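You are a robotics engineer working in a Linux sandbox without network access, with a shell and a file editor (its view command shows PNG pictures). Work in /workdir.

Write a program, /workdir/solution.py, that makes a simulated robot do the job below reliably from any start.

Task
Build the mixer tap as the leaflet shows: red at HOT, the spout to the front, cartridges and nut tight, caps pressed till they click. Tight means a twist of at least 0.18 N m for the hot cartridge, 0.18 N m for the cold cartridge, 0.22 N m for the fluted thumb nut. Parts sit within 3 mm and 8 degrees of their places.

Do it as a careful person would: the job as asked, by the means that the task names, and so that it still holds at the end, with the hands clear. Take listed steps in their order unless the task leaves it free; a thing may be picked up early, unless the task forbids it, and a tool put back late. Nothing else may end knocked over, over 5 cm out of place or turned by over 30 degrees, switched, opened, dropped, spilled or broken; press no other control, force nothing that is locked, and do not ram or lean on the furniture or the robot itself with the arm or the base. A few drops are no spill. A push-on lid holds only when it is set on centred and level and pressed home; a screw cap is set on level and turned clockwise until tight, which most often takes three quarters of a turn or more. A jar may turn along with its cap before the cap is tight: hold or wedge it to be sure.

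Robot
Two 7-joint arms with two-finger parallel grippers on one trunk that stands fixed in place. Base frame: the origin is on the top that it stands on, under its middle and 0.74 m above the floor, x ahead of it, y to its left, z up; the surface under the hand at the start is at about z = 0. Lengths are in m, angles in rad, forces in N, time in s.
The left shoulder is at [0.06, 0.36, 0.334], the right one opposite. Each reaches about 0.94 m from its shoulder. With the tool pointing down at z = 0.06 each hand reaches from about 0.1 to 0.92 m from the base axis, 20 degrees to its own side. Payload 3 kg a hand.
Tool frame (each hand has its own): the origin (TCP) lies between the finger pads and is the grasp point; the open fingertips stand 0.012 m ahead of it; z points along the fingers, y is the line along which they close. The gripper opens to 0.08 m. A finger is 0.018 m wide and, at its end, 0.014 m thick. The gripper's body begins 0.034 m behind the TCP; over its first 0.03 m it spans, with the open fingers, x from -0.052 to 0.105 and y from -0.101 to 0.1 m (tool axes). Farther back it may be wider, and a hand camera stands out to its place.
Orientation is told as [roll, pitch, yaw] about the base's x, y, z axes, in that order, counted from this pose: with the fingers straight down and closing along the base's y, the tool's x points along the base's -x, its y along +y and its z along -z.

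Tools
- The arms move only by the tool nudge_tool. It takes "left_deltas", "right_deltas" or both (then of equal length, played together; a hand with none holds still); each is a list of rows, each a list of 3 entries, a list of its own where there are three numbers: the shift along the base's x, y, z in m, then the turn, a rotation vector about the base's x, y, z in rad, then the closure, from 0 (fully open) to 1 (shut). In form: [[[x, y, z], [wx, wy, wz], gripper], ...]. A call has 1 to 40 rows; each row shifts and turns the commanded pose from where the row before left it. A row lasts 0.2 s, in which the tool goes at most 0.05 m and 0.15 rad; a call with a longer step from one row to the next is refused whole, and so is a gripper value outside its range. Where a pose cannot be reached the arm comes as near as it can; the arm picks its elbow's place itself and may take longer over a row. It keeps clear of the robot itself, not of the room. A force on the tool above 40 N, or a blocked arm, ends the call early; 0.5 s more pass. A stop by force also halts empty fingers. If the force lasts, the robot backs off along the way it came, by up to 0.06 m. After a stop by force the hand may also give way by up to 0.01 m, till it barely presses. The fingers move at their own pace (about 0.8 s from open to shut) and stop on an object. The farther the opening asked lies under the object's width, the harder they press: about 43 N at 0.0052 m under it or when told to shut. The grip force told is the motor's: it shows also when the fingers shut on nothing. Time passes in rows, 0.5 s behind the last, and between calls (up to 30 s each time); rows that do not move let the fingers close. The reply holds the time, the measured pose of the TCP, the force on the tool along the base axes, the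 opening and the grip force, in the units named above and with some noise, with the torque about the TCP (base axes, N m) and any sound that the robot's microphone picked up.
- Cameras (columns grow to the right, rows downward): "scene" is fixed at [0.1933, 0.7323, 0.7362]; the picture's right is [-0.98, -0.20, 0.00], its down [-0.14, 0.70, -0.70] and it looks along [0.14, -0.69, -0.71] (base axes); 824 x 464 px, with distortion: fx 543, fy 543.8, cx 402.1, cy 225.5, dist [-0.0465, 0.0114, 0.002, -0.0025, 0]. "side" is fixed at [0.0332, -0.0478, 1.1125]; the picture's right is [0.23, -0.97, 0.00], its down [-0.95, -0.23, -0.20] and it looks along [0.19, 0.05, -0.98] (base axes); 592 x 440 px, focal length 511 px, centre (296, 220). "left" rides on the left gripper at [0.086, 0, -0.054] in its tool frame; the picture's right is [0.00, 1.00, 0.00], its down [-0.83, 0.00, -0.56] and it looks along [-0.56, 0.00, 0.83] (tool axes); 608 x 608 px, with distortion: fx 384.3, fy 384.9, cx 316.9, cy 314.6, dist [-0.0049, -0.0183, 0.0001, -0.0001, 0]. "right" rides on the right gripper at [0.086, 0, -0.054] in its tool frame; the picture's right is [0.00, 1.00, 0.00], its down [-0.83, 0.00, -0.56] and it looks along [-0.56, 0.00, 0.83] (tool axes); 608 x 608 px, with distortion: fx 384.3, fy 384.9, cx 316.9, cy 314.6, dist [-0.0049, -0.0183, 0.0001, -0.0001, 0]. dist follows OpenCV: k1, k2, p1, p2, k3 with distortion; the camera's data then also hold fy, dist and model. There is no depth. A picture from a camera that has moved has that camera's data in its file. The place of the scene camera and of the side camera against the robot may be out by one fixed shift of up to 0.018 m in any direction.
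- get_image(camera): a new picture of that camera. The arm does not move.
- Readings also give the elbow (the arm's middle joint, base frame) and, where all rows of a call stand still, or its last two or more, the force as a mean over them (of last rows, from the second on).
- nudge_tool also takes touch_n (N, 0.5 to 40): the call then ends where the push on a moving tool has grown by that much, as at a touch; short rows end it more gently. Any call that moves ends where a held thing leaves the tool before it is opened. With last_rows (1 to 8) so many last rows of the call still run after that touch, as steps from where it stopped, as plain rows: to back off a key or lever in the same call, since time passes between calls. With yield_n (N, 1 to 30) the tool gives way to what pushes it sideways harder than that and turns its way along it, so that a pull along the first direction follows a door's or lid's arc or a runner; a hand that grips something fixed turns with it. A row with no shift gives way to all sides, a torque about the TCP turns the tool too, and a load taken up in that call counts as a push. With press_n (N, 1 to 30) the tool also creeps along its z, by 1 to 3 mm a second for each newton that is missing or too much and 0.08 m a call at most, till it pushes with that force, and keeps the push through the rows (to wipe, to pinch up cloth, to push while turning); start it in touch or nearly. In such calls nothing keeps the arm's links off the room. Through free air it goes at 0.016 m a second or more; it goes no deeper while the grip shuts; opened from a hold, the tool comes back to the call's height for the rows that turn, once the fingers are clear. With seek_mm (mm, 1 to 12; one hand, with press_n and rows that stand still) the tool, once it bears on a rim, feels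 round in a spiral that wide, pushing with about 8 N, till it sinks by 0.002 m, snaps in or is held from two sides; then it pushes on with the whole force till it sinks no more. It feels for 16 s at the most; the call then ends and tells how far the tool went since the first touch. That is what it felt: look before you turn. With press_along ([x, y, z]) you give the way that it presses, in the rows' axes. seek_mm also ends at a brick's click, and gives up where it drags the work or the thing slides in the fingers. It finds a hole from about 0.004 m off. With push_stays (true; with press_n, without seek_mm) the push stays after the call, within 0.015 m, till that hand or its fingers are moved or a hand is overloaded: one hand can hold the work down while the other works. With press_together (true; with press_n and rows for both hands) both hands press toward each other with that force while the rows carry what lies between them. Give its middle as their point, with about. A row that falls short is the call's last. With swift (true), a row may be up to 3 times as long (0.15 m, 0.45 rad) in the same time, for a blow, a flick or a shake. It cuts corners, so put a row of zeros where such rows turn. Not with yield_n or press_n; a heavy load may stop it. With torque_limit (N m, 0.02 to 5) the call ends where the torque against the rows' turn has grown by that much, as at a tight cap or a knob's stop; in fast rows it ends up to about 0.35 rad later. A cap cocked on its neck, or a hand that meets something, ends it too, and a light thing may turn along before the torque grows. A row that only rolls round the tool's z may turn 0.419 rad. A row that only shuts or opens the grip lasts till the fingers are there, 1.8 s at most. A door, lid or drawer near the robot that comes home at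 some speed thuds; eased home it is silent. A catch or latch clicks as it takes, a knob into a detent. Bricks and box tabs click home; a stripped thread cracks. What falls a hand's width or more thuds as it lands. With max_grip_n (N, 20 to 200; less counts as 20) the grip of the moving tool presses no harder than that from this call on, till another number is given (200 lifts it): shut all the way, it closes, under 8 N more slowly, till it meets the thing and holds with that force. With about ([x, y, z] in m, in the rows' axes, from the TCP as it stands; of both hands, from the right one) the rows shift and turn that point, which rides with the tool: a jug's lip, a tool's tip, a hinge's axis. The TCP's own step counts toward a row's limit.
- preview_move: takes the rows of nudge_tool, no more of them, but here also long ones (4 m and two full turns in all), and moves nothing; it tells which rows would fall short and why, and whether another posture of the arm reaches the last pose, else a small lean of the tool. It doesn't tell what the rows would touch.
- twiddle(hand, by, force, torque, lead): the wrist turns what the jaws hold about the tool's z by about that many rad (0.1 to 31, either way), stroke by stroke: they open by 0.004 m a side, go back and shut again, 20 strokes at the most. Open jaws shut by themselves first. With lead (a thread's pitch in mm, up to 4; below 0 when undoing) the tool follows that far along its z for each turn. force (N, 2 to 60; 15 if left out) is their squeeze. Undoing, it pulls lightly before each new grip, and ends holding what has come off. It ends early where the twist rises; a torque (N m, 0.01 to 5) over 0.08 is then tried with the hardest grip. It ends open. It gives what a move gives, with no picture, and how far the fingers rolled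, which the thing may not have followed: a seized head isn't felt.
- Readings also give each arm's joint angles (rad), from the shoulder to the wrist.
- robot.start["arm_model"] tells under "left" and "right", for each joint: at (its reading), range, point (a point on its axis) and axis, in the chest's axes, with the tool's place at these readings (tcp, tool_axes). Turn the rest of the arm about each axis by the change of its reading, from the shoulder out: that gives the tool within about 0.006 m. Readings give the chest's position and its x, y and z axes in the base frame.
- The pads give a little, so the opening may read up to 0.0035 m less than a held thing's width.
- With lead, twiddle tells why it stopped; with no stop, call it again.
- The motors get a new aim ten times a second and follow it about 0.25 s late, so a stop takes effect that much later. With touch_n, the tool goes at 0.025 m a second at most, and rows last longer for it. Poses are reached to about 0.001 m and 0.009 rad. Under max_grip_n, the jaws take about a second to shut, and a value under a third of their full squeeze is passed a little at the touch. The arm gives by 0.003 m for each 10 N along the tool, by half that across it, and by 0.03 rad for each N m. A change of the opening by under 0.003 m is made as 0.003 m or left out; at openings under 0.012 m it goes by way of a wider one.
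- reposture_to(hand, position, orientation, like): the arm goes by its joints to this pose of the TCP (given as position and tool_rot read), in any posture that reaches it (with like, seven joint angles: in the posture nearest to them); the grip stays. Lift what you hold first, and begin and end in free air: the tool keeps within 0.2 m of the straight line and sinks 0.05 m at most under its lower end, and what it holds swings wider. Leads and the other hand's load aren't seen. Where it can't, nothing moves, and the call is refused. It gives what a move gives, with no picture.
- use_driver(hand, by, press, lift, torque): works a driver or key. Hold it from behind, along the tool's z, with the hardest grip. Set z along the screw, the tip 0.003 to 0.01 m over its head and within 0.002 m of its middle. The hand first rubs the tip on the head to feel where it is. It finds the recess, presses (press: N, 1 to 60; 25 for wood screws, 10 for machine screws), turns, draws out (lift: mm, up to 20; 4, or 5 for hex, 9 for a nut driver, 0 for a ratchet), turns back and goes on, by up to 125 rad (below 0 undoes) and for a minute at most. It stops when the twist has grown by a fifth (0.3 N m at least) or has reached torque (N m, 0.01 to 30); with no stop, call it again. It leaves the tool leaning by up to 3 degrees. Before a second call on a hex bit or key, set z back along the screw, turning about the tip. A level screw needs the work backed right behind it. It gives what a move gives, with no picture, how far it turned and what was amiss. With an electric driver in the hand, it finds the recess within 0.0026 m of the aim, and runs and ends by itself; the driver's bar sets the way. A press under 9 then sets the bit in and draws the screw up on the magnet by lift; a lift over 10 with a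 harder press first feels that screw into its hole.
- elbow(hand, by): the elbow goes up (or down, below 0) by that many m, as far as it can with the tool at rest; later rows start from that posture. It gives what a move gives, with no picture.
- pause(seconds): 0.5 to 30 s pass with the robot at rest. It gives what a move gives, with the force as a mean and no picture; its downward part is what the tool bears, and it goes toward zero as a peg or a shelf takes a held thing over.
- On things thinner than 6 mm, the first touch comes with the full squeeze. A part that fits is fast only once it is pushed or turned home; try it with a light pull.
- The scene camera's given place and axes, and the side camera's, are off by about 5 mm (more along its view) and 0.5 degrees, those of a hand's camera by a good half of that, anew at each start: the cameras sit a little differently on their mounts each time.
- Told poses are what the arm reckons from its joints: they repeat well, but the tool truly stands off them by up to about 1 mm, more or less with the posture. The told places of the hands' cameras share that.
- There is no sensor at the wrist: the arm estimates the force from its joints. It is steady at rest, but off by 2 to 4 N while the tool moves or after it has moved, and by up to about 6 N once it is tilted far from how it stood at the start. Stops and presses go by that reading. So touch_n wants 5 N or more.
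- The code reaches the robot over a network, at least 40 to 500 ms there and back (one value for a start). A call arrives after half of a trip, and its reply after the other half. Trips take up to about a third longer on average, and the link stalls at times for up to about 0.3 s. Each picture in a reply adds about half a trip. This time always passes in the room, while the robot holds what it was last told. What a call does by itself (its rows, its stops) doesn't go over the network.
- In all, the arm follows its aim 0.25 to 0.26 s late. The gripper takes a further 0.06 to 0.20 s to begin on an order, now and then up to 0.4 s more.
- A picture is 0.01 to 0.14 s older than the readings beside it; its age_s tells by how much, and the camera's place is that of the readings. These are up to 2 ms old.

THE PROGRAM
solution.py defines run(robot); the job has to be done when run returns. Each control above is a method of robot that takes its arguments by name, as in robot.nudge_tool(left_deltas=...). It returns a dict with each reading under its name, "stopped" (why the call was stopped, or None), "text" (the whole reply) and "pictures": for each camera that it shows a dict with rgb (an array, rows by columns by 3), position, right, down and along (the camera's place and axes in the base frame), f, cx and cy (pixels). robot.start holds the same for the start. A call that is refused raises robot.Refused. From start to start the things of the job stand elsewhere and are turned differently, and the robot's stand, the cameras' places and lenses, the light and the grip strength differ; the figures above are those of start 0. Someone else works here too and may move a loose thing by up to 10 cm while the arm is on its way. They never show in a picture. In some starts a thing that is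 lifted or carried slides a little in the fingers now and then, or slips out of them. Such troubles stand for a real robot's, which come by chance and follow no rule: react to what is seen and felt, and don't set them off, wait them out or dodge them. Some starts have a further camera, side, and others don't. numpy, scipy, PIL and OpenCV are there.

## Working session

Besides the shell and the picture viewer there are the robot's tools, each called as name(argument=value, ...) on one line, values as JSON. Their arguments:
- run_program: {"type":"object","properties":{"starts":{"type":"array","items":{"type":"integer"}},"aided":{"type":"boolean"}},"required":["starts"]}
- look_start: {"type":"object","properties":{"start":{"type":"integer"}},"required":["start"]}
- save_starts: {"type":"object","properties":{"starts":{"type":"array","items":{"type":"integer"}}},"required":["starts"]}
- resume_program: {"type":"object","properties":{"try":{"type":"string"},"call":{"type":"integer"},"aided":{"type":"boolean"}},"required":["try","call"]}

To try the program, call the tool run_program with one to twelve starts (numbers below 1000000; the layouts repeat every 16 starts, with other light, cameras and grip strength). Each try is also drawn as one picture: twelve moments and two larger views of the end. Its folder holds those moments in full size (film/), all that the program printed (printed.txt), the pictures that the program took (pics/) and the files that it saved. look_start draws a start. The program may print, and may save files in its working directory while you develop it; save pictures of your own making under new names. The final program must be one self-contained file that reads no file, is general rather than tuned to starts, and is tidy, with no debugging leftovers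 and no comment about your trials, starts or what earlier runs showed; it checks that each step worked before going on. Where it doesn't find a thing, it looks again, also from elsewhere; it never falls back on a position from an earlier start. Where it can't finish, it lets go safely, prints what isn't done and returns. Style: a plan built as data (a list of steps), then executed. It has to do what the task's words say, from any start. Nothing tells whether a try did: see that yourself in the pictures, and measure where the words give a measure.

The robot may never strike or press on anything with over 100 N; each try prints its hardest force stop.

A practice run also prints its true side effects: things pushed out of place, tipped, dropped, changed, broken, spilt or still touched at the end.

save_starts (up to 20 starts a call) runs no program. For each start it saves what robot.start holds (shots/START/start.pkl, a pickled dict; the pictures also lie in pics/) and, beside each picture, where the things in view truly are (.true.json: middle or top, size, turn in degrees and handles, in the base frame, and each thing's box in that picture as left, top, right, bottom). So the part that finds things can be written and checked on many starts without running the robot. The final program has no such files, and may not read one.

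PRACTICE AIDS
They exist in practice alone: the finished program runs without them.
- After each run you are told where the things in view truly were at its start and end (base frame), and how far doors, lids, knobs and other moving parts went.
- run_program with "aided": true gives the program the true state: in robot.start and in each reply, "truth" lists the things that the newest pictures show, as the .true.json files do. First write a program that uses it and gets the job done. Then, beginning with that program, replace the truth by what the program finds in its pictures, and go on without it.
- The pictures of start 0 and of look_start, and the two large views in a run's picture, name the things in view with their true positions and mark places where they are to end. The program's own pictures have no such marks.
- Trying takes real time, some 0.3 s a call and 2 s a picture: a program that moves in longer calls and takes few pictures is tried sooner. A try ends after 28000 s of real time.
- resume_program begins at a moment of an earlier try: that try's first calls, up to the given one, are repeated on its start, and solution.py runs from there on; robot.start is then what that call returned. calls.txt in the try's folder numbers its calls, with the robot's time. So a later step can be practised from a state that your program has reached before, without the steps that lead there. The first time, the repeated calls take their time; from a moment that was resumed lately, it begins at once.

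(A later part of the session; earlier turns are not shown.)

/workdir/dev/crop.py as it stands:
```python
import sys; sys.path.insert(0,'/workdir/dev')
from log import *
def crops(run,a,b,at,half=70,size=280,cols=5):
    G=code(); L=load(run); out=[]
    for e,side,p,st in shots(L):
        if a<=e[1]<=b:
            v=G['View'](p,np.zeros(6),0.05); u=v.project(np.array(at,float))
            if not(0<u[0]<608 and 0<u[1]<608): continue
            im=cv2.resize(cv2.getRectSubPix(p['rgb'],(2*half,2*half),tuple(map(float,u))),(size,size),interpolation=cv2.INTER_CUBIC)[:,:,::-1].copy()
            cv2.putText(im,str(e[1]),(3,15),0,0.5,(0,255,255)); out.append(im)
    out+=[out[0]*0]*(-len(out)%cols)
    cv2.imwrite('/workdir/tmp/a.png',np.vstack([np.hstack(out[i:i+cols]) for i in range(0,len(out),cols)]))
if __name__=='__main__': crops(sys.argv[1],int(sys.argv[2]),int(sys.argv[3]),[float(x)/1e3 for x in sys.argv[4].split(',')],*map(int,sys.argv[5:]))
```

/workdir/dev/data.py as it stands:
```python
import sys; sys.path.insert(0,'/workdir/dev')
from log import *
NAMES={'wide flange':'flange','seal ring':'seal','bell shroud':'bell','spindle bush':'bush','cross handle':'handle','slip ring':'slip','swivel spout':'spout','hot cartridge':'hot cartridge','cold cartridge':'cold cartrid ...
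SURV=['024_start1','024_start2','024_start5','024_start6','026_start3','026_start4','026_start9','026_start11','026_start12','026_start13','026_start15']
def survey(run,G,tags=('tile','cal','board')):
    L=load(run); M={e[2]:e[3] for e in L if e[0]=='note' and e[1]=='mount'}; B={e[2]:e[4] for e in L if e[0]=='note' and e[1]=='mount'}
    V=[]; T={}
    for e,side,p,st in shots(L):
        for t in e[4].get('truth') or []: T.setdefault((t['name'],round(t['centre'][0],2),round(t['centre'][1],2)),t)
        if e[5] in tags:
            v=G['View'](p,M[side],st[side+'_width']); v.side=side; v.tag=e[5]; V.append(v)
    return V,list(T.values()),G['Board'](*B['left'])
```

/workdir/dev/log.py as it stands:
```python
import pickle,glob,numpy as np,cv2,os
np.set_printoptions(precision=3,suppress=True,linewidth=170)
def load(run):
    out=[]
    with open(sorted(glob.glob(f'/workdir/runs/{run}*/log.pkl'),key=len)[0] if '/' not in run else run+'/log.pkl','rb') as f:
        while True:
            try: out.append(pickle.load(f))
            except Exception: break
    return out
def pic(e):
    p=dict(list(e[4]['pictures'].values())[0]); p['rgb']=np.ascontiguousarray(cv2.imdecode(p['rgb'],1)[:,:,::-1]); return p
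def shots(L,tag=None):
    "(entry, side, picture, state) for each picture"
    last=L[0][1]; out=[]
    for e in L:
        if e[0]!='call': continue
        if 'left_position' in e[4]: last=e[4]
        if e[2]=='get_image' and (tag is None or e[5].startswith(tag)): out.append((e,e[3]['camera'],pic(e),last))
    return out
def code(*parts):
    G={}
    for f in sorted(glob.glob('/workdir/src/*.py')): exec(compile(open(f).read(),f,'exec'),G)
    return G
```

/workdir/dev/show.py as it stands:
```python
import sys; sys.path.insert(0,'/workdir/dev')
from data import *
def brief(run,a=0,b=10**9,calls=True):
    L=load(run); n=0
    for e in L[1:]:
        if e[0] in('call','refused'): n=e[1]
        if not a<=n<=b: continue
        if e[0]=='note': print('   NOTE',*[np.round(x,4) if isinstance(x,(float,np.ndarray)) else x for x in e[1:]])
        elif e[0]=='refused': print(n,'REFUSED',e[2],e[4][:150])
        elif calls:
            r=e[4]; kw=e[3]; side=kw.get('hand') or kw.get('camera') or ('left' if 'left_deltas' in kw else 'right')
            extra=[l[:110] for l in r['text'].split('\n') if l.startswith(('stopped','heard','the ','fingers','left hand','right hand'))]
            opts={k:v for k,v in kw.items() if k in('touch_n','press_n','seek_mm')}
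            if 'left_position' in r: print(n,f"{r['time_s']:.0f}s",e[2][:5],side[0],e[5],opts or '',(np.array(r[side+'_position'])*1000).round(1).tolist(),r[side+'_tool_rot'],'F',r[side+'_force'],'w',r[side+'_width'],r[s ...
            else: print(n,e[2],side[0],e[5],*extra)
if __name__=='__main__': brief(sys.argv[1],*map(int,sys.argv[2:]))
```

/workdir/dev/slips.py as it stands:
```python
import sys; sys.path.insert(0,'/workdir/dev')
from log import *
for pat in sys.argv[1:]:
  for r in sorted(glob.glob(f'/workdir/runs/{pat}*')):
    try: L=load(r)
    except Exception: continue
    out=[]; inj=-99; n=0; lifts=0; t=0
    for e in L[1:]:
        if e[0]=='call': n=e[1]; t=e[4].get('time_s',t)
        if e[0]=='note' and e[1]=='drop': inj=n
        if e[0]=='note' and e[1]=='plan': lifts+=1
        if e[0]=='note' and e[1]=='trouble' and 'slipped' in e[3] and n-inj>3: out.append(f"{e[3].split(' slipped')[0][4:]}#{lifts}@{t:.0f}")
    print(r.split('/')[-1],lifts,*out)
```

run_program(starts=[18,21,22,20,27,28,26,31,23,24,19,16], aided=true)

```text
start 18: the program ran to its end; ended at 1519 s after 610 calls; force stops 1, the hardest at 40 N; side effects: none; picture: runs/040_start18/film.png
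truly, at the start (base frame, m): wide flange middle [0.484, 0.1, 0.005], turned 91.0 degrees; seal ring middle [0.148, 0.223, 0.027], turned -76.0 degrees; bell shroud middle [0.382, 0.192, 0.022], turned -78.0 degrees; spindle bush middle [0.433, 0.367, 0.006], turned -112.0 degrees; cross handle middle [0.321, 0.318, 0.007], turned 42.0 degrees; slip ring middle [0.174, 0.118, 0.027], turned -76.0 degrees; wide flange middle [0.039, -0.156, 0.005], turned -95.0 degrees; seal ring middle [0.359, -0.318, 0.027], turned -100.0 degrees; bell shroud middle [0.514, 0.021, 0.022], turned 45.0 degrees; spindle bush middle [0.26, -0.383, 0.006], turned -67.0 degrees; cross handle middle [0.421, -0.235, 0.007], turned -103.0 degrees; slip ring middle [0.341, -0.424, 0.027], turned -100.0 degrees; swivel spout middle [0.266, -0.036, 0.023], turned 8.0 degrees; hot cartridge middle [0.161, 0.171, 0.034], turned -76.0 degrees; index cap middle [0.309, 0.175, 0.006], turned -96.0 degrees; cold cartridge middle [0.35, -0.371, 0.034], turned -100.0 degrees
truly, at the end (base frame, m): wide flange middle [0.369, 0.048, 0.029], turned 71.0 degrees; seal ring middle [0.37, -0.108, 0.049], turned -80.0 degrees; bell shroud middle [0.369, 0.047, 0.056], turned -96.0 degrees; spindle bush middle [0.37, 0.048, 0.083], turned 147.0 degrees; cross handle middle [0.37, 0.049, 0.084], turned 0.0 degrees; slip ring middle [0.369, -0.03, 0.043], turned -51.0 degrees; wide flange middle [0.37, -0.107, 0.029], turned -149.0 degrees; seal ring middle [0.37, 0.048, 0.049], turned -82.0 degrees; bell shroud middle [0.369, -0.108, 0.056], turned 26.0 degrees; spindle bush middle [0.37, -0.108, 0.083], turned -47.0 degrees; cross handle middle [0.37, -0.108, 0.084], turned -90.0 degrees; slip ring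 middle [0.371, -0.031, 0.079], turned -47.0 degrees; swivel spout middle [0.32, -0.032, 0.068], turned -88.0 degrees; hot cartridge middle [0.37, 0.048, 0.069], turned -38.0 degrees; index cap middle [0.37, 0.048, 0.098], turned -96.0 degrees; cold cartridge middle [0.37, -0.108, 0.069], turned -77.0 degrees
While trying to set the seal on the hot seat: the right arm cannot reach down there.
While trying to set the seal on the hot seat: the right arm cannot reach down there.
While trying to set the seal on the hot seat: the right arm cannot reach down there.
While trying to set the seal on the hot seat: the right arm cannot reach down there.
While trying to set the seal on the hot seat: the right arm cannot reach down there.
While trying to set the seal on the hot seat: the left arm cannot reach down there.
While trying to set the seal on the hot seat: the left arm cannot reach down there.
While trying to set the seal on the cold seat: the right arm cannot reach down there.
While trying to set the seal on the cold seat: the right arm cannot reach down there.
While trying to set the seal on the cold seat: the right arm cannot reach down there.
While trying to set the seal on the cold seat: the right arm cannot reach down there.
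While trying to set the seal on the cold seat: the right arm cannot reach down there.
While trying to set the seal on the cold seat: the left arm cannot reach down there.
While trying to set the seal on the cold seat: the left arm cannot reach down there.
The tap is built.
real 1303 cpu 120

start 21: the program ran to its end; ended at 1371 s after 582 calls; force stops 0; side effects: none; picture: runs/040_start21/film.png
truly, at the start (base frame, m): wide flange middle [0.171, 0.204, 0.005], turned 156.0 degrees; seal ring middle [0.177, 0.513, 0.027], turned -80.0 degrees; bell shroud middle [0.61, 0.438, 0.022], turned -27.0 degrees; spindle bush middle [0.184, 0.317, 0.006], turned 105.0 degrees; cross handle middle [0.186, 0.625, 0.007], turned 39.0 degrees; slip ring middle [0.197, 0.407, 0.027], turned -80.0 degrees; wide flange middle [0.517, 0.111, 0.005], turned 136.0 degrees; seal ring middle [0.241, -0.081, 0.027], turned -93.0 degrees; bell shroud middle [0.368, -0.206, 0.022], turned 93.0 degrees; spindle bush middle [0.351, -0.11, 0.006], turned -149.0 degrees; cross handle middle [0.11, -0.024, 0.007], turned -108.0 degrees; slip ring middle [0.235, -0.189, 0.027], turned -93.0 degrees; swivel spout middle [0.261, 0.273, 0.023], turned -161.0 degrees; hot cartridge middle [0.187, 0.46, 0.034], turned -80.0 degrees; index cap middle [0.464, 0.431, 0.006], turned 58.0 degrees; cold cartridge middle [0.238, -0.135, 0.034], turned -93.0 degrees
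truly, at the end (base frame, m): wide flange middle [0.37, 0.091, 0.029], turned -167.0 degrees; seal ring middle [0.37, 0.248, 0.049], turned -98.0 degrees; bell shroud middle [0.369, 0.247, 0.056], turned -49.0 degrees; spindle bush middle [0.37, 0.092, 0.083], turned 62.0 degrees; cross handle middle [0.37, 0.092, 0.084], turned -88.0 degrees; slip ring middle [0.37, 0.17, 0.043], turned -99.0 degrees; wide flange middle [0.369, 0.248, 0.029], turned -164.0 degrees; seal ring middle [0.37, 0.092, 0.049], turned -61.0 degrees; bell shroud middle [0.37, 0.091, 0.056], turned 113.0 degrees; spindle bush middle [0.37, 0.248, 0.083], turned -130.0 degrees; cross handle middle [0.371, 0.249, 0.084], turned -90.0 degrees; slip ring middle [0.371, 0.169, 0.079], turned -45.0 degrees; swivel spout middle [0.32, 0.168, 0.068], turned -89.0 degrees; hot cartridge middle [0.37, 0.248, 0.069], turned -117.0 degrees; index cap middle [0.37, 0.248, 0.099], turned 38.0 degrees; cold cartridge middle [0.37, 0.092, 0.069], turned -56.0 degrees
The tap is built.
real 1167 cpu 75

start 22: the program ran to its end; ended at 3167 s after 1564 calls; force stops 0; side effects: none; picture: runs/040_start22/film.png
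truly, at the start (base frame, m): wide flange middle [0.089, -0.06, 0.005], turned 22.0 degrees; seal ring middle [0.262, 0.041, 0.027], turned -58.0 degrees; bell shroud middle [0.35, 0.212, 0.022], turned 37.0 degrees; spindle bush middle [0.396, 0.033, 0.006], turned 159.0 degrees; cross handle middle [0.154, 0.128, 0.007], turned -114.0 degrees; slip ring middle [0.319, -0.051, 0.027], turned -58.0 degrees; wide flange middle [0.509, -0.31, 0.005], turned 3.0 degrees; seal ring middle [0.145, -0.471, 0.027], turned -60.0 degrees; bell shroud middle [0.538, -0.496, 0.022], turned -91.0 degrees; spindle bush middle [0.295, -0.251, 0.006], turned 46.0 degrees; cross handle middle [0.494, -0.103, 0.007], turned -5.0 degrees; slip ring middle [0.199, -0.565, 0.027], turned -60.0 degrees; swivel spout middle [0.212, -0.244, 0.023], turned -23.0 degrees; hot cartridge middle [0.29, -0.005, 0.034], turned -58.0 degrees; index cap middle [0.275, 0.11, 0.006], turned 27.0 degrees; cold cartridge middle [0.172, -0.518, 0.034], turned -60.0 degrees
truly, at the end (base frame, m): wide flange middle [0.37, -0.308, 0.029], turned 21.0 degrees; seal ring middle [0.37, -0.152, 0.049], turned -82.0 degrees; bell shroud middle [0.35, 0.212, 0.022], turned 37.0 degrees; spindle bush middle [0.396, 0.033, 0.006], turned 159.0 degrees; cross handle middle [0.154, 0.128, 0.007], turned -114.0 degrees; slip ring middle [0.32, -0.05, 0.027], turned -58.0 degrees; wide flange middle [0.369, -0.152, 0.029], turned 43.0 degrees; seal ring middle [0.37, -0.309, 0.049], turned -26.0 degrees; bell shroud middle [0.538, -0.496, 0.022], turned -91.0 degrees; spindle bush middle [0.295, -0.251, 0.006], turned 46.0 degrees; cross handle middle [0.494, -0.103, 0.007], turned -5.0 degrees; slip ring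 middle [0.199, -0.565, 0.027], turned -60.0 degrees; swivel spout middle [0.212, -0.244, 0.023], turned -23.0 degrees; hot cartridge middle [0.37, -0.152, 0.069], turned -37.0 degrees; index cap middle [0.275, 0.11, 0.006], turned 27.0 degrees; cold cartridge middle [0.207, -0.096, 0.013], turned 163.0 degrees
While trying to set the cold cartridge on the cold seat: the cold cartridge slipped out of the right hand.
While trying to set the cold cartridge on the cold seat: the jaws did not close on the cold cartridge as they should.
While trying to set the cold cartridge on the cold seat: the cold cartridge slipped out of the left hand.
While trying to set the cold cartridge on the cold seat: the jaws did not close on the cold cartridge as they should.
While trying to set the cold cartridge on the cold seat: no hand can bring the cold cartridge to its place.
While trying to set the cold cartridge on the cold seat: what looks like the cold cartridge does not come to stand.
While trying to set the cold cartridge on the cold seat: what looks like the cold cartridge does not come to stand.
While trying to set the cold cartridge on the cold seat: the cold cartridge slipped out of the left hand.
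Not done from set the cold cartridge on the cold seat
real 2468 cpu 476

start 20: the program ran to its end; ended at 1210 s after 549 calls; force stops 0; side effects: none; picture: runs/040_start20/film.png
truly, at the start (base frame, m): wide flange middle [0.468, 0.189, 0.005], turned -57.0 degrees; seal ring middle [0.296, 0.247, 0.027], turned -111.0 degrees; bell shroud middle [0.546, 0.327, 0.022], turned -167.0 degrees; spindle bush middle [0.377, 0.143, 0.006], turned 14.0 degrees; cross handle middle [0.106, 0.161, 0.007], turned 90.0 degrees; slip ring middle [0.258, 0.146, 0.027], turned -111.0 degrees; wide flange middle [0.527, -0.059, 0.005], turned 75.0 degrees; seal ring middle [0.284, -0.31, 0.027], turned -107.0 degrees; bell shroud middle [0.127, -0.237, 0.022], turned 49.0 degrees; spindle bush middle [0.411, -0.342, 0.006], turned 165.0 degrees; cross handle middle [0.427, -0.235, 0.007], turned 5.0 degrees; slip ring middle [0.252, -0.413, 0.027], turned -107.0 degrees; swivel spout middle [0.205, -0.076, 0.023], turned -102.0 degrees; hot cartridge middle [0.277, 0.197, 0.034], turned -111.0 degrees; index cap middle [0.377, 0.302, 0.006], turned -60.0 degrees; cold cartridge middle [0.268, -0.361, 0.034], turned -107.0 degrees
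truly, at the end (base frame, m): wide flange middle [0.369, 0.048, 0.029], turned 4.0 degrees; seal ring middle [0.37, 0.048, 0.049], turned -171.0 degrees; bell shroud middle [0.37, 0.048, 0.056], turned 133.0 degrees; spindle bush middle [0.37, 0.048, 0.083], turned -26.0 degrees; cross handle middle [0.371, 0.048, 0.084], turned 90.0 degrees; slip ring middle [0.369, -0.03, 0.043], turned -121.0 degrees; wide flange middle [0.369, -0.108, 0.029], turned 75.0 degrees; seal ring middle [0.37, -0.108, 0.049], turned -79.0 degrees; bell shroud middle [0.37, -0.107, 0.056], turned -11.0 degrees; spindle bush middle [0.37, -0.108, 0.083], turned -155.0 degrees; cross handle middle [0.37, -0.109, 0.084], turned 0.0 degrees; slip ring middle [0.37, -0.03, 0.079], turned -44.0 degrees; swivel spout middle [0.32, -0.031, 0.068], turned -89.0 degrees; hot cartridge middle [0.37, 0.048, 0.069], turned -136.0 degrees; index cap middle [0.37, 0.048, 0.098], turned 0.0 degrees; cold cartridge middle [0.37, -0.108, 0.069], turned -116.0 degrees
The tap is built.
real 986 cpu 60

start 27: the program ran to its end; ended at 1303 s after 539 calls; force stops 0; side effects: none; picture: runs/040_start27/film.png
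truly, at the start (base frame, m): wide flange middle [0.451, 0.05, 0.005], turned -172.0 degrees; seal ring middle [0.345, 0.17, 0.027], turned -97.0 degrees; bell shroud middle [0.532, 0.045, 0.022], turned -122.0 degrees; spindle bush middle [0.267, 0.075, 0.006], turned -112.0 degrees; cross handle middle [0.141, 0.162, 0.007], turned -108.0 degrees; slip ring middle [0.332, 0.063, 0.027], turned -97.0 degrees; wide flange middle [0.488, -0.039, 0.005], turned -177.0 degrees; seal ring middle [0.181, -0.249, 0.027], turned -82.0 degrees; bell shroud middle [0.204, -0.167, 0.022], turned 125.0 degrees; spindle bush middle [0.189, -0.436, 0.006], turned 29.0 degrees; cross handle middle [0.5, -0.341, 0.007], turned -113.0 degrees; slip ring middle [0.195, -0.356, 0.027], turned -82.0 degrees; swivel spout middle [0.226, -0.054, 0.023], turned 46.0 degrees; hot cartridge middle [0.338, 0.116, 0.034], turned -97.0 degrees; index cap middle [0.5, 0.159, 0.006], turned -93.0 degrees; cold cartridge middle [0.188, -0.303, 0.034], turned -82.0 degrees
truly, at the end (base frame, m): wide flange middle [0.369, -0.208, 0.029], turned -172.0 degrees; seal ring middle [0.37, -0.052, 0.049], turned -140.0 degrees; bell shroud middle [0.369, -0.052, 0.056], turned -162.0 degrees; spindle bush middle [0.37, -0.052, 0.083], turned -133.0 degrees; cross handle middle [0.37, -0.053, 0.084], turned -90.0 degrees; slip ring middle [0.369, -0.13, 0.043], turned -102.0 degrees; wide flange middle [0.369, -0.052, 0.029], turned -177.0 degrees; seal ring middle [0.37, -0.208, 0.049], turned -118.0 degrees; bell shroud middle [0.37, -0.208, 0.056], turned 146.0 degrees; spindle bush middle [0.37, -0.208, 0.083], turned 90.0 degrees; cross handle middle [0.369, -0.207, 0.084], turned -90.0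 degrees; slip ring middle [0.371, -0.13, 0.079], turned -82.0 degrees; swivel spout middle [0.32, -0.132, 0.068], turned -88.0 degrees; hot cartridge middle [0.37, -0.052, 0.069], turned -116.0 degrees; index cap middle [0.37, -0.052, 0.098], turned -133.0 degrees; cold cartridge middle [0.37, -0.208, 0.069], turned -117.0 degrees
The tap is built.
real 1052 cpu 58

start 28: the program ran to its end; ended at 3648 s after 1718 calls; force stops 0; side effects: none; picture: runs/040_start28/film.png
truly, at the start (base frame, m): wide flange middle [0.182, 0.711, 0.005], turned 38.0 degrees; seal ring middle [0.197, 0.593, 0.027], turned -104.0 degrees; bell shroud middle [0.479, 0.618, 0.022], turned 31.0 degrees; spindle bush middle [0.479, 0.426, 0.006], turned -64.0 degrees; cross handle middle [0.377, 0.495, 0.007], turned -106.0 degrees; slip ring middle [0.17, 0.489, 0.027], turned -104.0 degrees; wide flange middle [0.4, 0.025, 0.005], turned -94.0 degrees; seal ring middle [0.174, 0.12, 0.027], turned -75.0 degrees; bell shroud middle [0.303, 0.012, 0.022], turned 165.0 degrees; spindle bush middle [0.417, 0.105, 0.006], turned -148.0 degrees; cross handle middle [0.224, -0.087, 0.007], turned 179.0 degrees; slip ring middle [0.202, 0.016, 0.027], turned -75.0 degrees; swivel spout middle [0.239, 0.348, 0.023], turned 179.0 degrees; hot cartridge middle [0.183, 0.541, 0.034], turned -104.0 degrees; index cap middle [0.308, 0.553, 0.006], turned -78.0 degrees; cold cartridge middle [0.188, 0.068, 0.034], turned -75.0 degrees
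truly, at the end (base frame, m): wide flange middle [0.37, 0.192, 0.029], turned -103.0 degrees; seal ring middle [0.37, 0.192, 0.049], turned 160.0 degrees; bell shroud middle [0.37, 0.347, 0.056], turned 171.0 degrees; cross handle middle [0.371, 0.348, 0.084], turned -90.0 degrees; wide flange middle [0.37, 0.347, 0.029], turned -94.0 degrees; seal ring middle [0.37, 0.348, 0.049], turned 50.0 degrees; bell shroud middle [0.37, 0.191, 0.056], turned -136.0 degrees; spindle bush middle [0.37, 0.192, 0.084], turned -150.0 degrees; cross handle middle [0.371, 0.193, 0.084], turned 179.0 degrees; slip ring middle [0.37, 0.27, 0.048], turned -61.0 degrees; swivel spout middle [0.372, 0.056, 0.015], turned 116.0 degrees; index cap middle [0.37, 0.348, 0.098], turned -118.0 degrees; cold cartridge middle [0.37, 0.192, 0.069], turned -57.0 degrees; index cap middle [0.37, 0.192, 0.098], turned 99.0 degrees; fluted thumb nut middle [0.242, 0.211, 0.01], turned 126.0 degrees
While trying to set the seal on the hot seat: the seal slipped out of the right hand.
While trying to set the cold cartridge on the cold seat: the cold cartridge lies otherwise than it seemed.
While trying to set the cold cartridge on the cold seat: the cold cartridge slipped out of the right hand.
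While trying to set the slip ring on the middle seat: the left hand cannot bring the slip ring to its place.
While trying to set the slip ring on the middle seat: the slip ring slipped out of the left hand.
While trying to set the slip ring on the middle seat: no hand reaches the place.
While trying to set the slip ring on the middle seat: the jaws did not close on the slip ring as they should.
While trying to set the spout on the middle seat: the spout slipped out of the left hand.
While trying to set the slip ring on the middle seat: no hand can get at the slip ring.
While trying to set the slip ring on the middle seat: the hand met something on its way down to the slip ring.
While trying to set the slip ring on the middle seat: the hand met something on its way down to the slip ring.
While trying to set the slip ring on the middle seat: the hand met something on its way down to the slip ring.
While trying to set the slip ring on the middle seat: the hand met something on its way down to the slip ring.
While trying to set the slip ring on the middle seat: the hand met something on its way down to the slip ring.
While trying to set the slip ring on the middle seat: the hand met something on its way down to the slip ring.
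While trying to set the slip ring on the middle seat: the jaws did not close on the slip ring as they should.
Not done from set the slip ring on the middle seat
real 3086 cpu 645

start 26: the program ran to its end; ended at 1387 s after 568 calls; force stops 0; side effects: none; picture: runs/040_start26/film.png
truly, at the start (base frame, m): wide flange middle [0.229, 0.339, 0.005], turned 174.0 degrees; seal ring middle [0.317, 0.31, 0.027], turned -74.0 degrees; bell shroud middle [0.23, 0.2, 0.022], turned 17.0 degrees; spindle bush middle [0.219, -0.057, 0.006], turned 94.0 degrees; cross handle middle [0.152, 0.062, 0.007], turned -163.0 degrees; slip ring middle [0.347, 0.206, 0.027], turned -74.0 degrees; wide flange middle [0.226, -0.486, 0.005], turned -173.0 degrees; seal ring middle [0.244, -0.258, 0.027], turned -97.0 degrees; bell shroud middle [0.168, -0.169, 0.022], turned -162.0 degrees; spindle bush middle [0.455, -0.385, 0.006], turned 38.0 degrees; cross handle middle [0.45, -0.198, 0.007], turned 111.0 degrees; slip ring middle [0.232, -0.365, 0.027], turned -97.0 degrees; swivel spout middle [0.24, 0.067, 0.023], turned -1.0 degrees; hot cartridge middle [0.332, 0.258, 0.034], turned -74.0 degrees; index cap middle [0.409, 0.228, 0.006], turned -35.0 degrees; cold cartridge middle [0.238, -0.311, 0.034], turned -97.0 degrees
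truly, at the end (base frame, m): wide flange middle [0.369, 0.048, 0.029], turned -126.0 degrees; seal ring middle [0.37, 0.048, 0.049], turned -98.0 degrees; bell shroud middle [0.37, 0.049, 0.056], turned -3.0 degrees; spindle bush middle [0.37, 0.048, 0.083], turned 115.0 degrees; cross handle middle [0.371, 0.048, 0.084], turned -180.0 degrees; slip ring middle [0.37, -0.031, 0.043], turned -123.0 degrees; wide flange middle [0.37, -0.108, 0.029], turned -153.0 degrees; seal ring middle [0.37, -0.108, 0.049], turned 119.0 degrees; bell shroud middle [0.37, -0.107, 0.056], turned 138.0 degrees; spindle bush middle [0.37, -0.108, 0.083], turned 60.0 degrees; cross handle middle [0.369, -0.109, 0.084], turned 90.0 degrees; slip ring middle [0.371, -0.03, 0.079], turned -87.0 degrees; swivel spout middle [0.32, -0.03, 0.068], turned -91.0 degrees; hot cartridge middle [0.37, 0.048, 0.069], turned -98.0 degrees; index cap middle [0.37, 0.048, 0.098], turned -55.0 degrees; cold cartridge middle [0.37, -0.108, 0.069], turned -116.0 degrees
The tap is built.
real 1202 cpu 71

start 31: the program ran to its end; ended at 1474 s after 602 calls; force stops 0; side effects: none; picture: runs/040_start31/film.png
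truly, at the start (base frame, m): wide flange middle [0.494, 0.064, 0.005], turned -15.0 degrees; seal ring middle [0.262, 0.457, 0.027], turned -84.0 degrees; bell shroud middle [0.104, 0.235, 0.022], turned -35.0 degrees; spindle bush middle [0.366, 0.354, 0.006], turned 43.0 degrees; cross handle middle [0.496, 0.167, 0.007], turned -168.0 degrees; slip ring middle [0.274, 0.35, 0.027], turned -84.0 degrees; wide flange middle [0.302, -0.409, 0.005], turned -165.0 degrees; seal ring middle [0.351, -0.12, 0.027], turned -92.0 degrees; bell shroud middle [0.269, -0.258, 0.022], turned 87.0 degrees; spindle bush middle [0.171, -0.179, 0.006], turned -92.0 degrees; cross handle middle [0.502, -0.058, 0.007], turned -6.0 degrees; slip ring middle [0.348, -0.228, 0.027], turned -92.0 degrees; swivel spout middle [0.228, 0.142, 0.023], turned 128.0 degrees; hot cartridge middle [0.268, 0.403, 0.034], turned -84.0 degrees; index cap middle [0.41, 0.389, 0.006], turned -72.0 degrees; cold cartridge middle [0.35, -0.174, 0.034], turned -92.0 degrees
truly, at the end (base frame, m): wide flange middle [0.37, 0.148, 0.029], turned -15.0 degrees; seal ring middle [0.37, -0.008, 0.049], turned -170.0 degrees; bell shroud middle [0.37, 0.148, 0.056], turned 28.0 degrees; spindle bush middle [0.37, 0.149, 0.083], turned 2.0 degrees; cross handle middle [0.371, 0.148, 0.084], turned 180.0 degrees; slip ring middle [0.37, 0.069, 0.043], turned -81.0 degrees; wide flange middle [0.369, -0.008, 0.029], turned -165.0 degrees; seal ring middle [0.37, 0.148, 0.049], turned -83.0 degrees; bell shroud middle [0.369, -0.008, 0.056], turned 105.0 degrees; spindle bush middle [0.37, -0.008, 0.083], turned -152.0 degrees; cross handle middle [0.37, -0.009, 0.084], turned 0.0 degrees; slip ring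 middle [0.37, 0.07, 0.079], turned -65.0 degrees; swivel spout middle [0.32, 0.069, 0.068], turned -89.0 degrees; hot cartridge middle [0.37, 0.148, 0.069], turned -59.0 degrees; index cap middle [0.37, 0.148, 0.098], turned -150.0 degrees; cold cartridge middle [0.37, -0.008, 0.069], turned -36.0 degrees
While trying to set the seal on the cold seat: the seal slipped out of the left hand.
While trying to set the handle on the hot seat: the handle is not where it was.
The tap is built.
real 1280 cpu 84

start 23: the program ran to its end; ended at 1648 s after 625 calls; force stops 0; side effects: none; picture: runs/040_start23/film.png
truly, at the start (base frame, m): wide flange middle [0.604, 0.269, 0.005], turned -113.0 degrees; seal ring middle [0.332, 0.317, 0.027], turned -101.0 degrees; bell shroud middle [0.474, 0.06, 0.022], turned 34.0 degrees; spindle bush middle [0.281, 0.388, 0.006], turned 38.0 degrees; cross handle middle [0.472, 0.183, 0.007], turned 170.0 degrees; slip ring middle [0.31, 0.211, 0.027], turned -101.0 degrees; wide flange middle [0.152, -0.026, 0.005], turned 122.0 degrees; seal ring middle [0.334, -0.294, 0.027], turned -83.0 degrees; bell shroud middle [0.459, -0.181, 0.022], turned 135.0 degrees; spindle bush middle [0.213, -0.186, 0.006], turned 87.0 degrees; cross handle middle [0.44, -0.296, 0.007], turned -113.0 degrees; slip ring middle [0.347, -0.401, 0.027], turned -83.0 degrees; swivel spout middle [0.281, -0.001, 0.023], turned -4.0 degrees; hot cartridge middle [0.321, 0.264, 0.034], turned -101.0 degrees; index cap middle [0.41, 0.291, 0.006], turned -101.0 degrees; cold cartridge middle [0.341, -0.348, 0.034], turned -83.0 degrees
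truly, at the end (base frame, m): wide flange middle [0.369, -0.108, 0.029], turned -133.0 degrees; seal ring middle [0.37, 0.048, 0.049], turned -81.0 degrees; bell shroud middle [0.37, 0.048, 0.056], turned 14.0 degrees; spindle bush middle [0.37, -0.108, 0.083], turned -21.0 degrees; cross handle middle [0.37, 0.049, 0.084], turned 90.0 degrees; slip ring middle [0.37, -0.03, 0.043], turned -141.0 degrees; wide flange middle [0.369, 0.048, 0.029], turned 122.0 degrees; seal ring middle [0.37, -0.108, 0.049], turned -79.0 degrees; bell shroud middle [0.369, -0.108, 0.056], turned 115.0 degrees; spindle bush middle [0.37, 0.048, 0.083], turned 90.0 degrees; cross handle middle [0.37, -0.108, 0.084], turned -180.0 degrees; slip ring middle [0.371, -0.03, 0.079], turned -24.0 degrees; swivel spout middle [0.32, -0.032, 0.068], turned -89.0 degrees; hot cartridge middle [0.37, 0.048, 0.069], turned -120.0 degrees; index cap middle [0.37, 0.048, 0.098], turned -105.0 degrees; cold cartridge middle [0.37, -0.108, 0.069], turned -35.0 degrees
While trying to set the cold cartridge on the cold seat: the cold cartridge slipped out of the left hand.
While trying to set the bush on the hot seat: the jaws did not close on the bush as they should.
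The tap is built.
real 1283 cpu 85

start 24: the program ran to its end; ended at 1642 s after 646 calls; force stops 0; side effects: none; picture: runs/040_start24/film.png
truly, at the start (base frame, m): wide flange middle [0.49, 0.123, 0.005], turned -44.0 degrees; seal ring middle [0.191, 0.401, 0.027], turned -67.0 degrees; bell shroud middle [0.621, 0.4, 0.022], turned -36.0 degrees; spindle bush middle [0.375, 0.293, 0.006], turned -75.0 degrees; cross handle middle [0.217, 0.554, 0.007], turned -147.0 degrees; slip ring middle [0.234, 0.302, 0.027], turned -67.0 degrees; wide flange middle [0.482, 0.297, 0.005], turned 15.0 degrees; seal ring middle [0.167, -0.007, 0.027], turned -100.0 degrees; bell shroud middle [0.227, -0.288, 0.022], turned -129.0 degrees; spindle bush middle [0.382, -0.079, 0.006], turned 17.0 degrees; cross handle middle [0.495, -0.152, 0.007], turned -100.0 degrees; slip ring middle [0.148, -0.114, 0.027], turned -100.0 degrees; swivel spout middle [0.244, 0.172, 0.023], turned -7.0 degrees; hot cartridge middle [0.212, 0.352, 0.034], turned -67.0 degrees; index cap middle [0.477, 0.397, 0.006], turned 52.0 degrees; cold cartridge middle [0.158, -0.06, 0.034], turned -100.0 degrees
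truly, at the end (base frame, m): wide flange middle [0.369, 0.198, 0.029], turned -44.0 degrees; seal ring middle [0.37, 0.198, 0.049], turned -102.0 degrees; bell shroud middle [0.37, 0.197, 0.056], turned -47.0 degrees; spindle bush middle [0.37, 0.197, 0.083], turned -75.0 degrees; cross handle middle [0.37, 0.041, 0.084], turned 89.0 degrees; slip ring middle [0.37, 0.12, 0.043], turned -44.0 degrees; wide flange middle [0.37, 0.041, 0.029], turned -106.0 degrees; bell shroud middle [0.369, 0.042, 0.056], turned -149.0 degrees; spindle bush middle [0.37, 0.042, 0.083], turned 36.0 degrees; cross handle middle [0.37, 0.198, 0.084], turned -91.0 degrees; slip ring middle [0.37, 0.119, 0.079], turned -126.0 degrees; swivel spout middle [0.32, 0.119, 0.068], turned -89.0 degrees; hot cartridge middle [0.37, 0.198, 0.069], turned -57.0 degrees; index cap middle [0.37, 0.198, 0.098], turned 34.0 degrees; index cap middle [0.37, 0.042, 0.098], turned -70.0 degrees; fluted thumb nut middle [0.37, 0.12, 0.092], turned -173.0 degrees
While trying to set the cold cartridge on the cold seat: the cold cartridge slipped out of the right hand.
While trying to set the bell on the hot seat: the bell slipped out of the left hand.
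The tap is built.
real 1292 cpu 97

start 19: the program ran to its end; ended at 1535 s after 586 calls; force stops 1, the hardest at 40 N; side effects: none; picture: runs/040_start19/film.png
truly, at the start (base frame, m): wide flange middle [0.185, 0.187, 0.005], turned 76.0 degrees; seal ring middle [0.313, 0.402, 0.027], turned -110.0 degrees; bell shroud middle [0.388, 0.514, 0.022], turned -179.0 degrees; spindle bush middle [0.476, 0.382, 0.006], turned -124.0 degrees; cross handle middle [0.071, 0.174, 0.007], turned -68.0 degrees; slip ring middle [0.276, 0.301, 0.027], turned -110.0 degrees; wide flange middle [0.496, -0.331, 0.005], turned -117.0 degrees; seal ring middle [0.144, -0.079, 0.027], turned -106.0 degrees; bell shroud middle [0.487, -0.15, 0.022], turned -134.0 degrees; spindle bush middle [0.17, 0.012, 0.006], turned 124.0 degrees; cross handle middle [0.241, -0.387, 0.007], turned 109.0 degrees; slip ring middle [0.114, -0.183, 0.027], turned -106.0 degrees; swivel spout middle [0.273, 0.155, 0.023], turned -10.0 degrees; hot cartridge middle [0.294, 0.352, 0.034], turned -110.0 degrees; index cap middle [0.537, 0.289, 0.006], turned -66.0 degrees; cold cartridge middle [0.129, -0.131, 0.034], turned -106.0 degrees
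truly, at the end (base frame, m): wide flange middle [0.369, 0.148, 0.029], turned 136.0 degrees; seal ring middle [0.37, 0.148, 0.049], turned 179.0 degrees; bell shroud middle [0.37, -0.008, 0.056], turned 121.0 degrees; spindle bush middle [0.37, -0.008, 0.083], turned -164.0 degrees; cross handle middle [0.37, 0.148, 0.084], turned -91.0 degrees; slip ring middle [0.37, 0.069, 0.043], turned -62.0 degrees; wide flange middle [0.37, -0.008, 0.029], turned -99.0 degrees; seal ring middle [0.37, -0.008, 0.049], turned -83.0 degrees; bell shroud middle [0.371, 0.148, 0.056], turned -115.0 degrees; cross handle middle [0.37, -0.008, 0.084], turned 180.0 degrees; slip ring middle [0.371, 0.07, 0.079], turned -146.0 degrees; swivel spout middle [0.32, 0.069, 0.068], turned -89.0 degrees; hot cartridge middle [0.37, 0.148, 0.069], turned 2.0 degrees; index cap middle [0.37, 0.148, 0.098], turned -112.0 degrees; cold cartridge middle [0.37, -0.008, 0.069], turned -147.0 degrees; index cap middle [0.37, -0.008, 0.099], turned -95.0 degrees
The tap is built.
real 1332 cpu 71

start 16: the program ran to its end; ended at 1357 s after 562 calls; force stops 0; side effects: none; picture: runs/040_start16/film.png
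truly, at the start (base frame, m): wide flange middle [0.416, 0.374, 0.005], turned -162.0 degrees; seal ring middle [0.239, 0.346, 0.027], turned -62.0 degrees; bell shroud middle [0.419, 0.202, 0.022], turned -146.0 degrees; spindle bush middle [0.091, 0.0, 0.006], turned 59.0 degrees; cross handle middle [0.122, 0.138, 0.007], turned 32.0 degrees; slip ring middle [0.289, 0.251, 0.027], turned -62.0 degrees; wide flange middle [0.325, -0.433, 0.005], turned 21.0 degrees; seal ring middle [0.17, -0.241, 0.027], turned -76.0 degrees; bell shroud middle [0.27, -0.125, 0.022], turned -177.0 degrees; spindle bush middle [0.291, -0.217, 0.006], turned -59.0 degrees; cross handle middle [0.456, 0.099, 0.007], turned -169.0 degrees; slip ring middle [0.196, -0.346, 0.027], turned -76.0 degrees; swivel spout middle [0.258, 0.068, 0.023], turned -168.0 degrees; hot cartridge middle [0.264, 0.298, 0.034], turned -62.0 degrees; index cap middle [0.46, 0.308, 0.006], turned -88.0 degrees; cold cartridge middle [0.183, -0.293, 0.034], turned -76.0 degrees
truly, at the end (base frame, m): wide flange middle [0.37, 0.048, 0.029], turned -101.0 degrees; seal ring middle [0.37, 0.048, 0.049], turned -100.0 degrees; bell shroud middle [0.369, 0.048, 0.056], turned -165.0 degrees; spindle bush middle [0.37, -0.108, 0.083], turned -1.0 degrees; cross handle middle [0.37, 0.047, 0.084], turned 0.0 degrees; slip ring middle [0.37, -0.03, 0.043], turned -162.0 degrees; wide flange middle [0.369, -0.108, 0.029], turned 82.0 degrees; seal ring middle [0.37, -0.108, 0.049], turned -121.0 degrees; bell shroud middle [0.369, -0.108, 0.056], turned -178.0 degrees; spindle bush middle [0.37, 0.048, 0.083], turned 60.0 degrees; cross handle middle [0.37, -0.109, 0.084], turned -180.0 degrees; slip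 ring middle [0.37, -0.031, 0.079], turned -67.0 degrees; swivel spout middle [0.32, -0.031, 0.068], turned -89.0 degrees; hot cartridge middle [0.37, 0.048, 0.069], turned 4.0 degrees; index cap middle [0.37, 0.048, 0.098], turned -7.0 degrees; cold cartridge middle [0.37, -0.108, 0.069], turned -138.0 degrees
The tap is built.
real 1094 cpu 74
```

```bash
cd /workdir && export OMP_NUM_THREADS=1; python dev/notes.py 040_start22 190 1600 | cut -c1-150 | sed 's/cold cartridge/cc/' | head -90
```

```text
212 gauge hot cartridge 0.00010000000000000286
212 plan cc right [290, -678, 28] yaw -4.2 lean 0.2 
223 TROUBLE the cc slipped out of the right hand
237 sift cc 0.89>1.00 [282, -291, 13] t90 | true [280, -290, 12] t93
237 plan cc left [290, -295, 15] yaw 5.8 lean 0.0 ASIDE
248 in cc 4.6/4.2
265 sift cc 0.96>0.87 [173, -85, 13] t90 | true [171, -87, 13] t90
265 plan cc right [179, -79, 15] yaw 0.8 lean -0.2 ASIDE
273 TROUBLE the jaws did not close on the cc as they should
289 sift cc 0.94>0.91 [124, -114, 13] t90 | true [122, -116, 13] t90
289 plan cc right [131, -107, 16] yaw 0.8 lean 0.2 ASIDE
298 in cc 2.6/2.9
314 sift cc 0.91>0.87 [192, -104, 13] t90 | true [192, -106, 12] t94
314 plan cc left [192, -95, 19] yaw 1.7 lean -0.2 ASIDE
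324 TROUBLE the cc slipped out of the left hand
339 sift cc 0.90>0.82 [235, -81, 13] t90 | true [236, -81, 12] t94
339 plan cc right [227, -81, 18] yaw 3.1 lean -0.2 ASIDE
349 in cc 0.8/0.5
365 sift cc 0.95>0.88 [218, -108, 13] t90 | true [218, -110, 12] t93
365 plan cc left [219, -99, 19] yaw 1.5 lean -0.2 ASIDE
373 high cc
379 in cc 1.6/1.0
396 sift cc 0.94>0.94 [175, -122, 13] t90 | true [173, -122, 12] t93
396 plan cc left [184, -119, 15] yaw 0.4 lean 0.0 ASIDE
407 in cc 4.2/4.2
424 sift cc 0.86>0.82 [179, -98, 13] t90 | true [177, -99, 13] t90
424 plan cc right [186, -92, 15] yaw 0.7 lean 0.0 ASIDE
431 high cc
437 in cc 1.4/2.4
453 sift cc 0.93>0.88 [219, -99, 13] t90 | true [219, -102, 13] t90
453 plan cc left [218, -90, 19] yaw 1.7 lean -0.2 ASIDE
465 in cc 1.3/1.0
482 sift cc 0.88>0.86 [165, -108, 13] t90 | true [163, -109, 12] t93
482 plan cc right [172, -103, 15] yaw 0.5 lean -0.2 ASIDE
491 TROUBLE the jaws did not close on the cc as they should
505 sift cc 0.68>0.67 [165, -108, 13] t90 | true [163, -109, 12] t93
511 sift cc 0.68>0.68 [165, -108, 13] t90 | true [163, -109, 12] t93
535 sift cc 0.22>0.37 [331, -318, 21] t77 | true [370, -152, 69] t0
541 sift cc 0.16>0.67 [165, -108, 13] t90 | true [163, -109, 12] t93
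547 sift cc 0.16>0.39 [331, -313, 53] t90 | true [370, -152, 69] t0
571 sift cc 0.26>0.34 [330, -305, 53] t86 | true [370, -152, 69] t0
577 sift cc 0.25>0.67 [165, -108, 13] t90 | true [163, -109, 12] t93
583 sift cc 0.21>0.38 [331, -318, 25] t77 | true [370, -152, 69] t0
583 plan cc right [173, -103, 16] yaw 0.5 lean 0.2 ASIDE
592 in cc 2.4/2.9
608 sift cc 0.91>0.92 [211, -100, 13] t104 | true [211, -102, 12] t106
608 plan cc left [210, -93, 20] yaw 1.6 lean -0.2 ASIDE
620 in cc 0.5/0.4
638 sift cc 0.81>0.79 [173, -114, 13] t90 | true [171, -115, 12] t93
638 plan cc left [182, -109, 16] yaw 0.5 lean 0.2 ASIDE
649 in cc 2.7/2.9
666 sift cc 0.76>0.78 [178, -111, 14] t105 | true [176, -111, 12] t106
666 plan cc left [186, -107, 14] yaw 0.4 lean 0.0 ASIDE
677 in cc 2.2/1.7
694 sift cc 0.77>0.77 [190, -95, 13] t90 | true [188, -97, 13] t90
694 plan cc right [197, -90, 15] yaw 0.7 lean -0.2 ASIDE
704 in cc 2.3/2.2
720 sift cc 0.85>0.90 [193, -112, 13] t90 | true [193, -114, 13] t90
720 plan cc left [189, -103, 19] yaw 2.0 lean -0.2 ASIDE
731 in cc 1.1/1.0
749 sift cc 0.68>0.65 [167, -107, 13] t90 | true [165, -108, 13] t90
755 sift cc 0.68>0.64 [167, -107, 13] t90 | true [165, -108, 13] t90
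755 TROUBLE no hand can bring the cc to its place
780 sift cc 0.22>0.66 [167, -107, 13] t90 | true [165, -108, 13] t90
786 sift cc 0.22>0.36 [330, -315, 53] t88 | true [370, -152, 69] t0
792 sift cc 0.17>0.39 [332, -308, 47] t90 | true [370, -152, 69] t0
816 sift cc 0.26>0.64 [167, -107, 13] t90 | true [165, -108, 13] t90
822 sift cc 0.25>0.37 [331, -318, 22] t76 | true [370, -152, 69] t0
828 sift cc 0.23>0.35 [327, -309, 46] t90 | true [370, -152, 69] t0
828 plan cc right [175, -102, 16] yaw 0.5 lean 0.2 ASIDE
838 in cc 2.1/2.9
854 sift cc 0.89>0.90 [204, -101, 13] t90 | true [204, -103, 13] t90
854 plan cc left [203, -95, 16] yaw -1.4 lean 0.65 ASIDE
862 high cc
868 in cc 1.9/2.8
885 sift cc 0.83>0.78 [176, -59, 13] t90 | true [174, -58, 12] t93
885 plan cc right [183, -65, 15] yaw 5.6 lean 0.0 ASIDE
895 in cc 2.5/2.4
911 sift cc 0.86>0.86 [192, -108, 13] t90 | true [192, -109, 12] t93
911 plan cc left [190, -98, 19] yaw 1.8 lean -0.2 ASIDE
923 in cc 1.4/1.0
941 sift cc 0.68>0.66 [168, -107, 13] t90 | true [166, -108, 13] t90
947 sift cc 0.68>0.66 [168, -107, 13] t90 | true [166, -108, 13] t90
971 sift cc 0.22>0.67 [168, -107, 13] t90 | true [166, -108, 13] t90
977 sift cc 0.22>0.33 [330, -312, 61] t90 | true [370, -152, 69] t0
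983 sift cc 0.19>0.32 [332, -324, 26] t90 | true [370, -152, 69] t0
1007 sift cc 0.28>0.65 [168, -107, 13] t90 | true [166, -108, 13] t90
1013 sift cc 0.26>0.36 [330, -318, 25] t76 | true [370, -152, 69] t0
1019 sift cc 0.22>0.33 [328, -298, 29] t90 | true [370, -152, 69] t0
1019 plan cc right [177, -102, 16] yaw 0.5 lean 0.2 ASIDE
```

```bash
cd /workdir && export OMP_NUM_THREADS=1; python dev/notes.py 040_start28 540 1100 | cut -c1-130 | sed 's/slip ring/sr/; s/| true.*//' | head -64; python dev/notes.py 040_start23 | grep -B3 -A2 "jaws did not" | cut -c1-130
```

```text
540 sift sr 0.63>0.69 [534, 229, 16] t62 
546 sift sr 0.60>0.50 [371, 269, 42] t0 
546 TROUBLE no hand reaches the place
571 sift sr 0.39>0.53 [371, 269, 42] t0 
579 sift sr 0.31>0.49 [524, 342, 18] t66 
603 sift sr 0.30>0.66 [516, 333, 16] t66 
609 sift sr 0.29>0.51 [371, 269, 42] t0 
615 sift sr 0.27>0.41 [338, 382, 26] t31 
615 plan sr left [511, 319, 22] yaw 0.2 lean -0.2 ASIDE
623 TROUBLE the jaws did not close on the sr as they should
637 sift sr 0.45>0.27 [332, 265, 30] t34 
643 sift sr 0.43>0.52 [371, 269, 42] t0 
649 sift sr 0.39>0.32 [402, 264, 35] t66 
657 sift sr 0.48>0.37 [528, 364, 15] t54 
664 sift sr 0.34>0.48 [515, 336, 18] t66 
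689 sift sr 0.34>0.53 [371, 269, 42] t0 
713 sift sr 0.31>0.52 [371, 269, 42] t0 
719 sift sr 0.27>0.42 [247, 323, 35] t65 
725 sift sr 0.23>0.40 [338, 383, 27] t14 
725 plan sr right [204, 16, 36] yaw -2.6 lean 0 
738 in sr 52.1/50.4
743 plan spout left [240, 298, 37] yaw -0.8 lean 0.65 
754 TROUBLE the spout slipped out of the left hand
767 sift spout 1.13>1.20 [234, 300, 16] t0 
767 plan spout left [234, 299, 37] yaw -0.9 lean 0.65 
782 in spout 50.3/47.1
787 TROUBLE no hand can get at the sr
799 sift sr 0.62>0.57 [370, 270, 79] t0 
807 sift sr 0.41>0.33 [521, 368, 17] t50 
815 sift sr 0.29>0.26 [550, 371, 17] t62 
840 sift sr 0.30>0.56 [370, 270, 79] t0 
846 sift sr 0.26>0.32 [409, 208, 18] t19 
852 sift sr 0.25>0.40 [328, 185, 29] t66 
876 sift sr 0.39>0.59 [370, 270, 79] t0 
876 plan sr right [370, 270, 85] yaw 4.2 lean 0.0 ASIDE
888 in sr 6.9/4.5
905 sift sr 0.71>0.60 [354, 96, 12] t36 
911 sift sr 0.66>0.59 [361, 96, 22] t66 
917 sift sr 0.58>0.47 [394, 10, 20] t52 
923 sift sr 0.58>0.45 [395, 4, 17] t66 
929 sift sr 0.50>0.52 [378, 18, 19] t65 
935 sift sr 0.43>0.52 [377, 47, 19] t63 
960 sift sr 0.44>0.57 [354, 95, 12] t35 
966 sift sr 0.36>0.55 [367, 81, 17] t66 
972 sift sr 0.32>0.51 [377, 18, 18] t66 
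996 sift sr 0.45>0.58 [354, 96, 12] t35 
1002 sift sr 0.35>0.46 [394, 9, 20] t52 
1002 plan sr left [380, 18, 24] yaw 3.5 lean -0.55 ASIDE
1009 TROUBLE the hand met something on its way down to the sr
1023 sift sr 0.70>0.59 [352, 99, 12] t35 
1029 sift sr 0.63>0.42 [218, 17, 28] t63 
1035 sift sr 0.58>0.60 [370, 39, 17] t66 
1041 sift sr 0.54>0.48 [389, 10, 24] t65 
1047 sift sr 0.49>0.49 [375, 49, 17] t59 
1053 sift sr 0.48>0.49 [376, 21, 19] t63 
1078 sift sr 0.43>0.58 [353, 99, 12] t34 
1084 sift sr 0.35>0.46 [378, 13, 19] t63 
323 plan bell left [462, -180, 41] yaw -3.1 lean 0 
334 in bell 33.9/34.0
339 plan bush left [213, -186, 14] yaw -2.4 lean 0 
348 TROUBLE the jaws did not close on the bush as they should
355 plan bush right [194, -240, 17] yaw -5.2 lean 0.8 
366 in bush 77.0/77.0
```

```bash
cd /workdir && export OMP_NUM_THREADS=1; python dev/notes.py 040_start28 495 541 | cut -c1-130 | sed 's/slip ring/sr/; s/| true.*//'; python dev/show.py 040_start28 506 528 | grep -v "preview\|get_image" | cut -c1-150; python dev/crop.py 040_start28 526 547 370,270,42 60; python dev/slips.py 2>/dev/null | tail -45 | cut -c1-150
```

```text
501 plan sr left [320, 536, 14] yaw -6.0 lean 0 
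509 high sr
512 TROUBLE the sr slipped out of the left hand
527 sift sr 0.69>0.69 [530, 255, 14] t62 
534 sift sr 0.65>0.71 [518, 320, 15] t66 
540 sift sr 0.63>0.69 [534, 229, 16] t62 
   NOTE pre slip ring [0.32  0.536 0.   ] 0.0 [0.321 0.538 0.   ] 0.0 0.5754 0.96
507 1011s nudge l pre slip ring  [320.5, 538.1, 44.4] [-0.003, 0.002, 0.264] F [-0.6, -0.3, 0.1] w 0.0538 0.1
508 1014s nudge l pre slip ring {'touch_n': 6} [320.5, 537.7, 13.6] [-0.003, 0.002, 0.264] F [-1.6, -1.0, -0.2] w 0.0538 0.0
509 1015s nudge l pre slip ring  [320.5, 537.7, 13.7] [-0.003, 0.0, 0.264] F [-1.8, -1.1, -0.2] w 0.032 34.1
   NOTE high slip ring
510 1017s nudge l carry slip ring  [320.5, 537.5, 68.7] [-0.003, 0.002, 0.264] F [-0.7, -1.3, -0.1] w 0.032 33.5
511 1018s nudge l carry slip ring  [319.9, 535.7, 159.5] [-0.003, 0.002, 0.264] F [-0.8, -1.7, -0.5] w 0.032 34.2
512 1021s repos l carry slip ring  [369.6, 269.4, 159.5] [-0.001, 0.0, -0.786] F [-2.2, -0.8, 0.2] w 0.0 26.6 stopped (left hand): the held thing left
   NOTE trouble set the slip ring on the middle seat the slip ring slipped out of the left hand
   NOTE step set the slip ring on the middle seat
513 1021s repos l tile  [369.6, 269.4, 159.5] [-0.001, 0.0, -0.786] F [-2.2, -0.9, 0.1] w 0.0 26.6 stopped (left hand): the held thing left the tool; 
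514 1024s repos l tile  [331.2, 625.4, 654.3] [0.0, 0.0, 0.775] F [-1.2, -0.3, -0.3] w 0.0 26.7
515 1027s repos r tile  [360.4, 251.0, 249.5] [-0.002, 0.35, 1.114] F [1.6, -0.9, 0.3] w 0.0 27.0
517 1030s repos r tile  [439.8, -360.4, 654.2] [0.003, 0.0, 0.0] F [0.6, -1.2, -0.1] w 0.0 26.3
518 1033s repos l tile  [365.8, 210.8, 243.1] [-0.004, 0.201, 1.51] F [-2.1, -1.6, -0.9] w 0.0 26.0
520 1039s repos l tile  [415.4, 351.0, 232.3] [0.003, 0.047, -2.085] F [-1.4, -0.1, -0.5] w 0.0 26.7
522 1047s repos l tile  [499.2, 254.2, 144.6] [0.002, 0.051, -0.237] F [-1.3, -1.2, -1.0] w 0.0 26.4
524 1050s repos l tile  [509.4, 223.9, 145.0] [-0.002, 0.047, 0.864] F [-1.5, -1.4, -0.8] w 0.0 26.5
526 1053s repos l tile  [517.7, 221.9, 144.9] [-0.005, 0.501, -2.035] F [0.3, -0.2, -1.6] w 0.0 26.2
   NOTE sift slip ring 0.6868 0.6932 [0.53  0.255 0.014] 62.0493 [0.528 0.255 0.013] [[-0.481  0.108  0.87 ]
 [ 0.055 -0.987  0.153]
 [ 0.875  0.122  0.469]]
528 1056s repos l tile  [511.1, 274.3, 177.0] [0.002, 0.349, -1.051] F [-2.2, -1.5, -1.2] w 0.0 26.5
```

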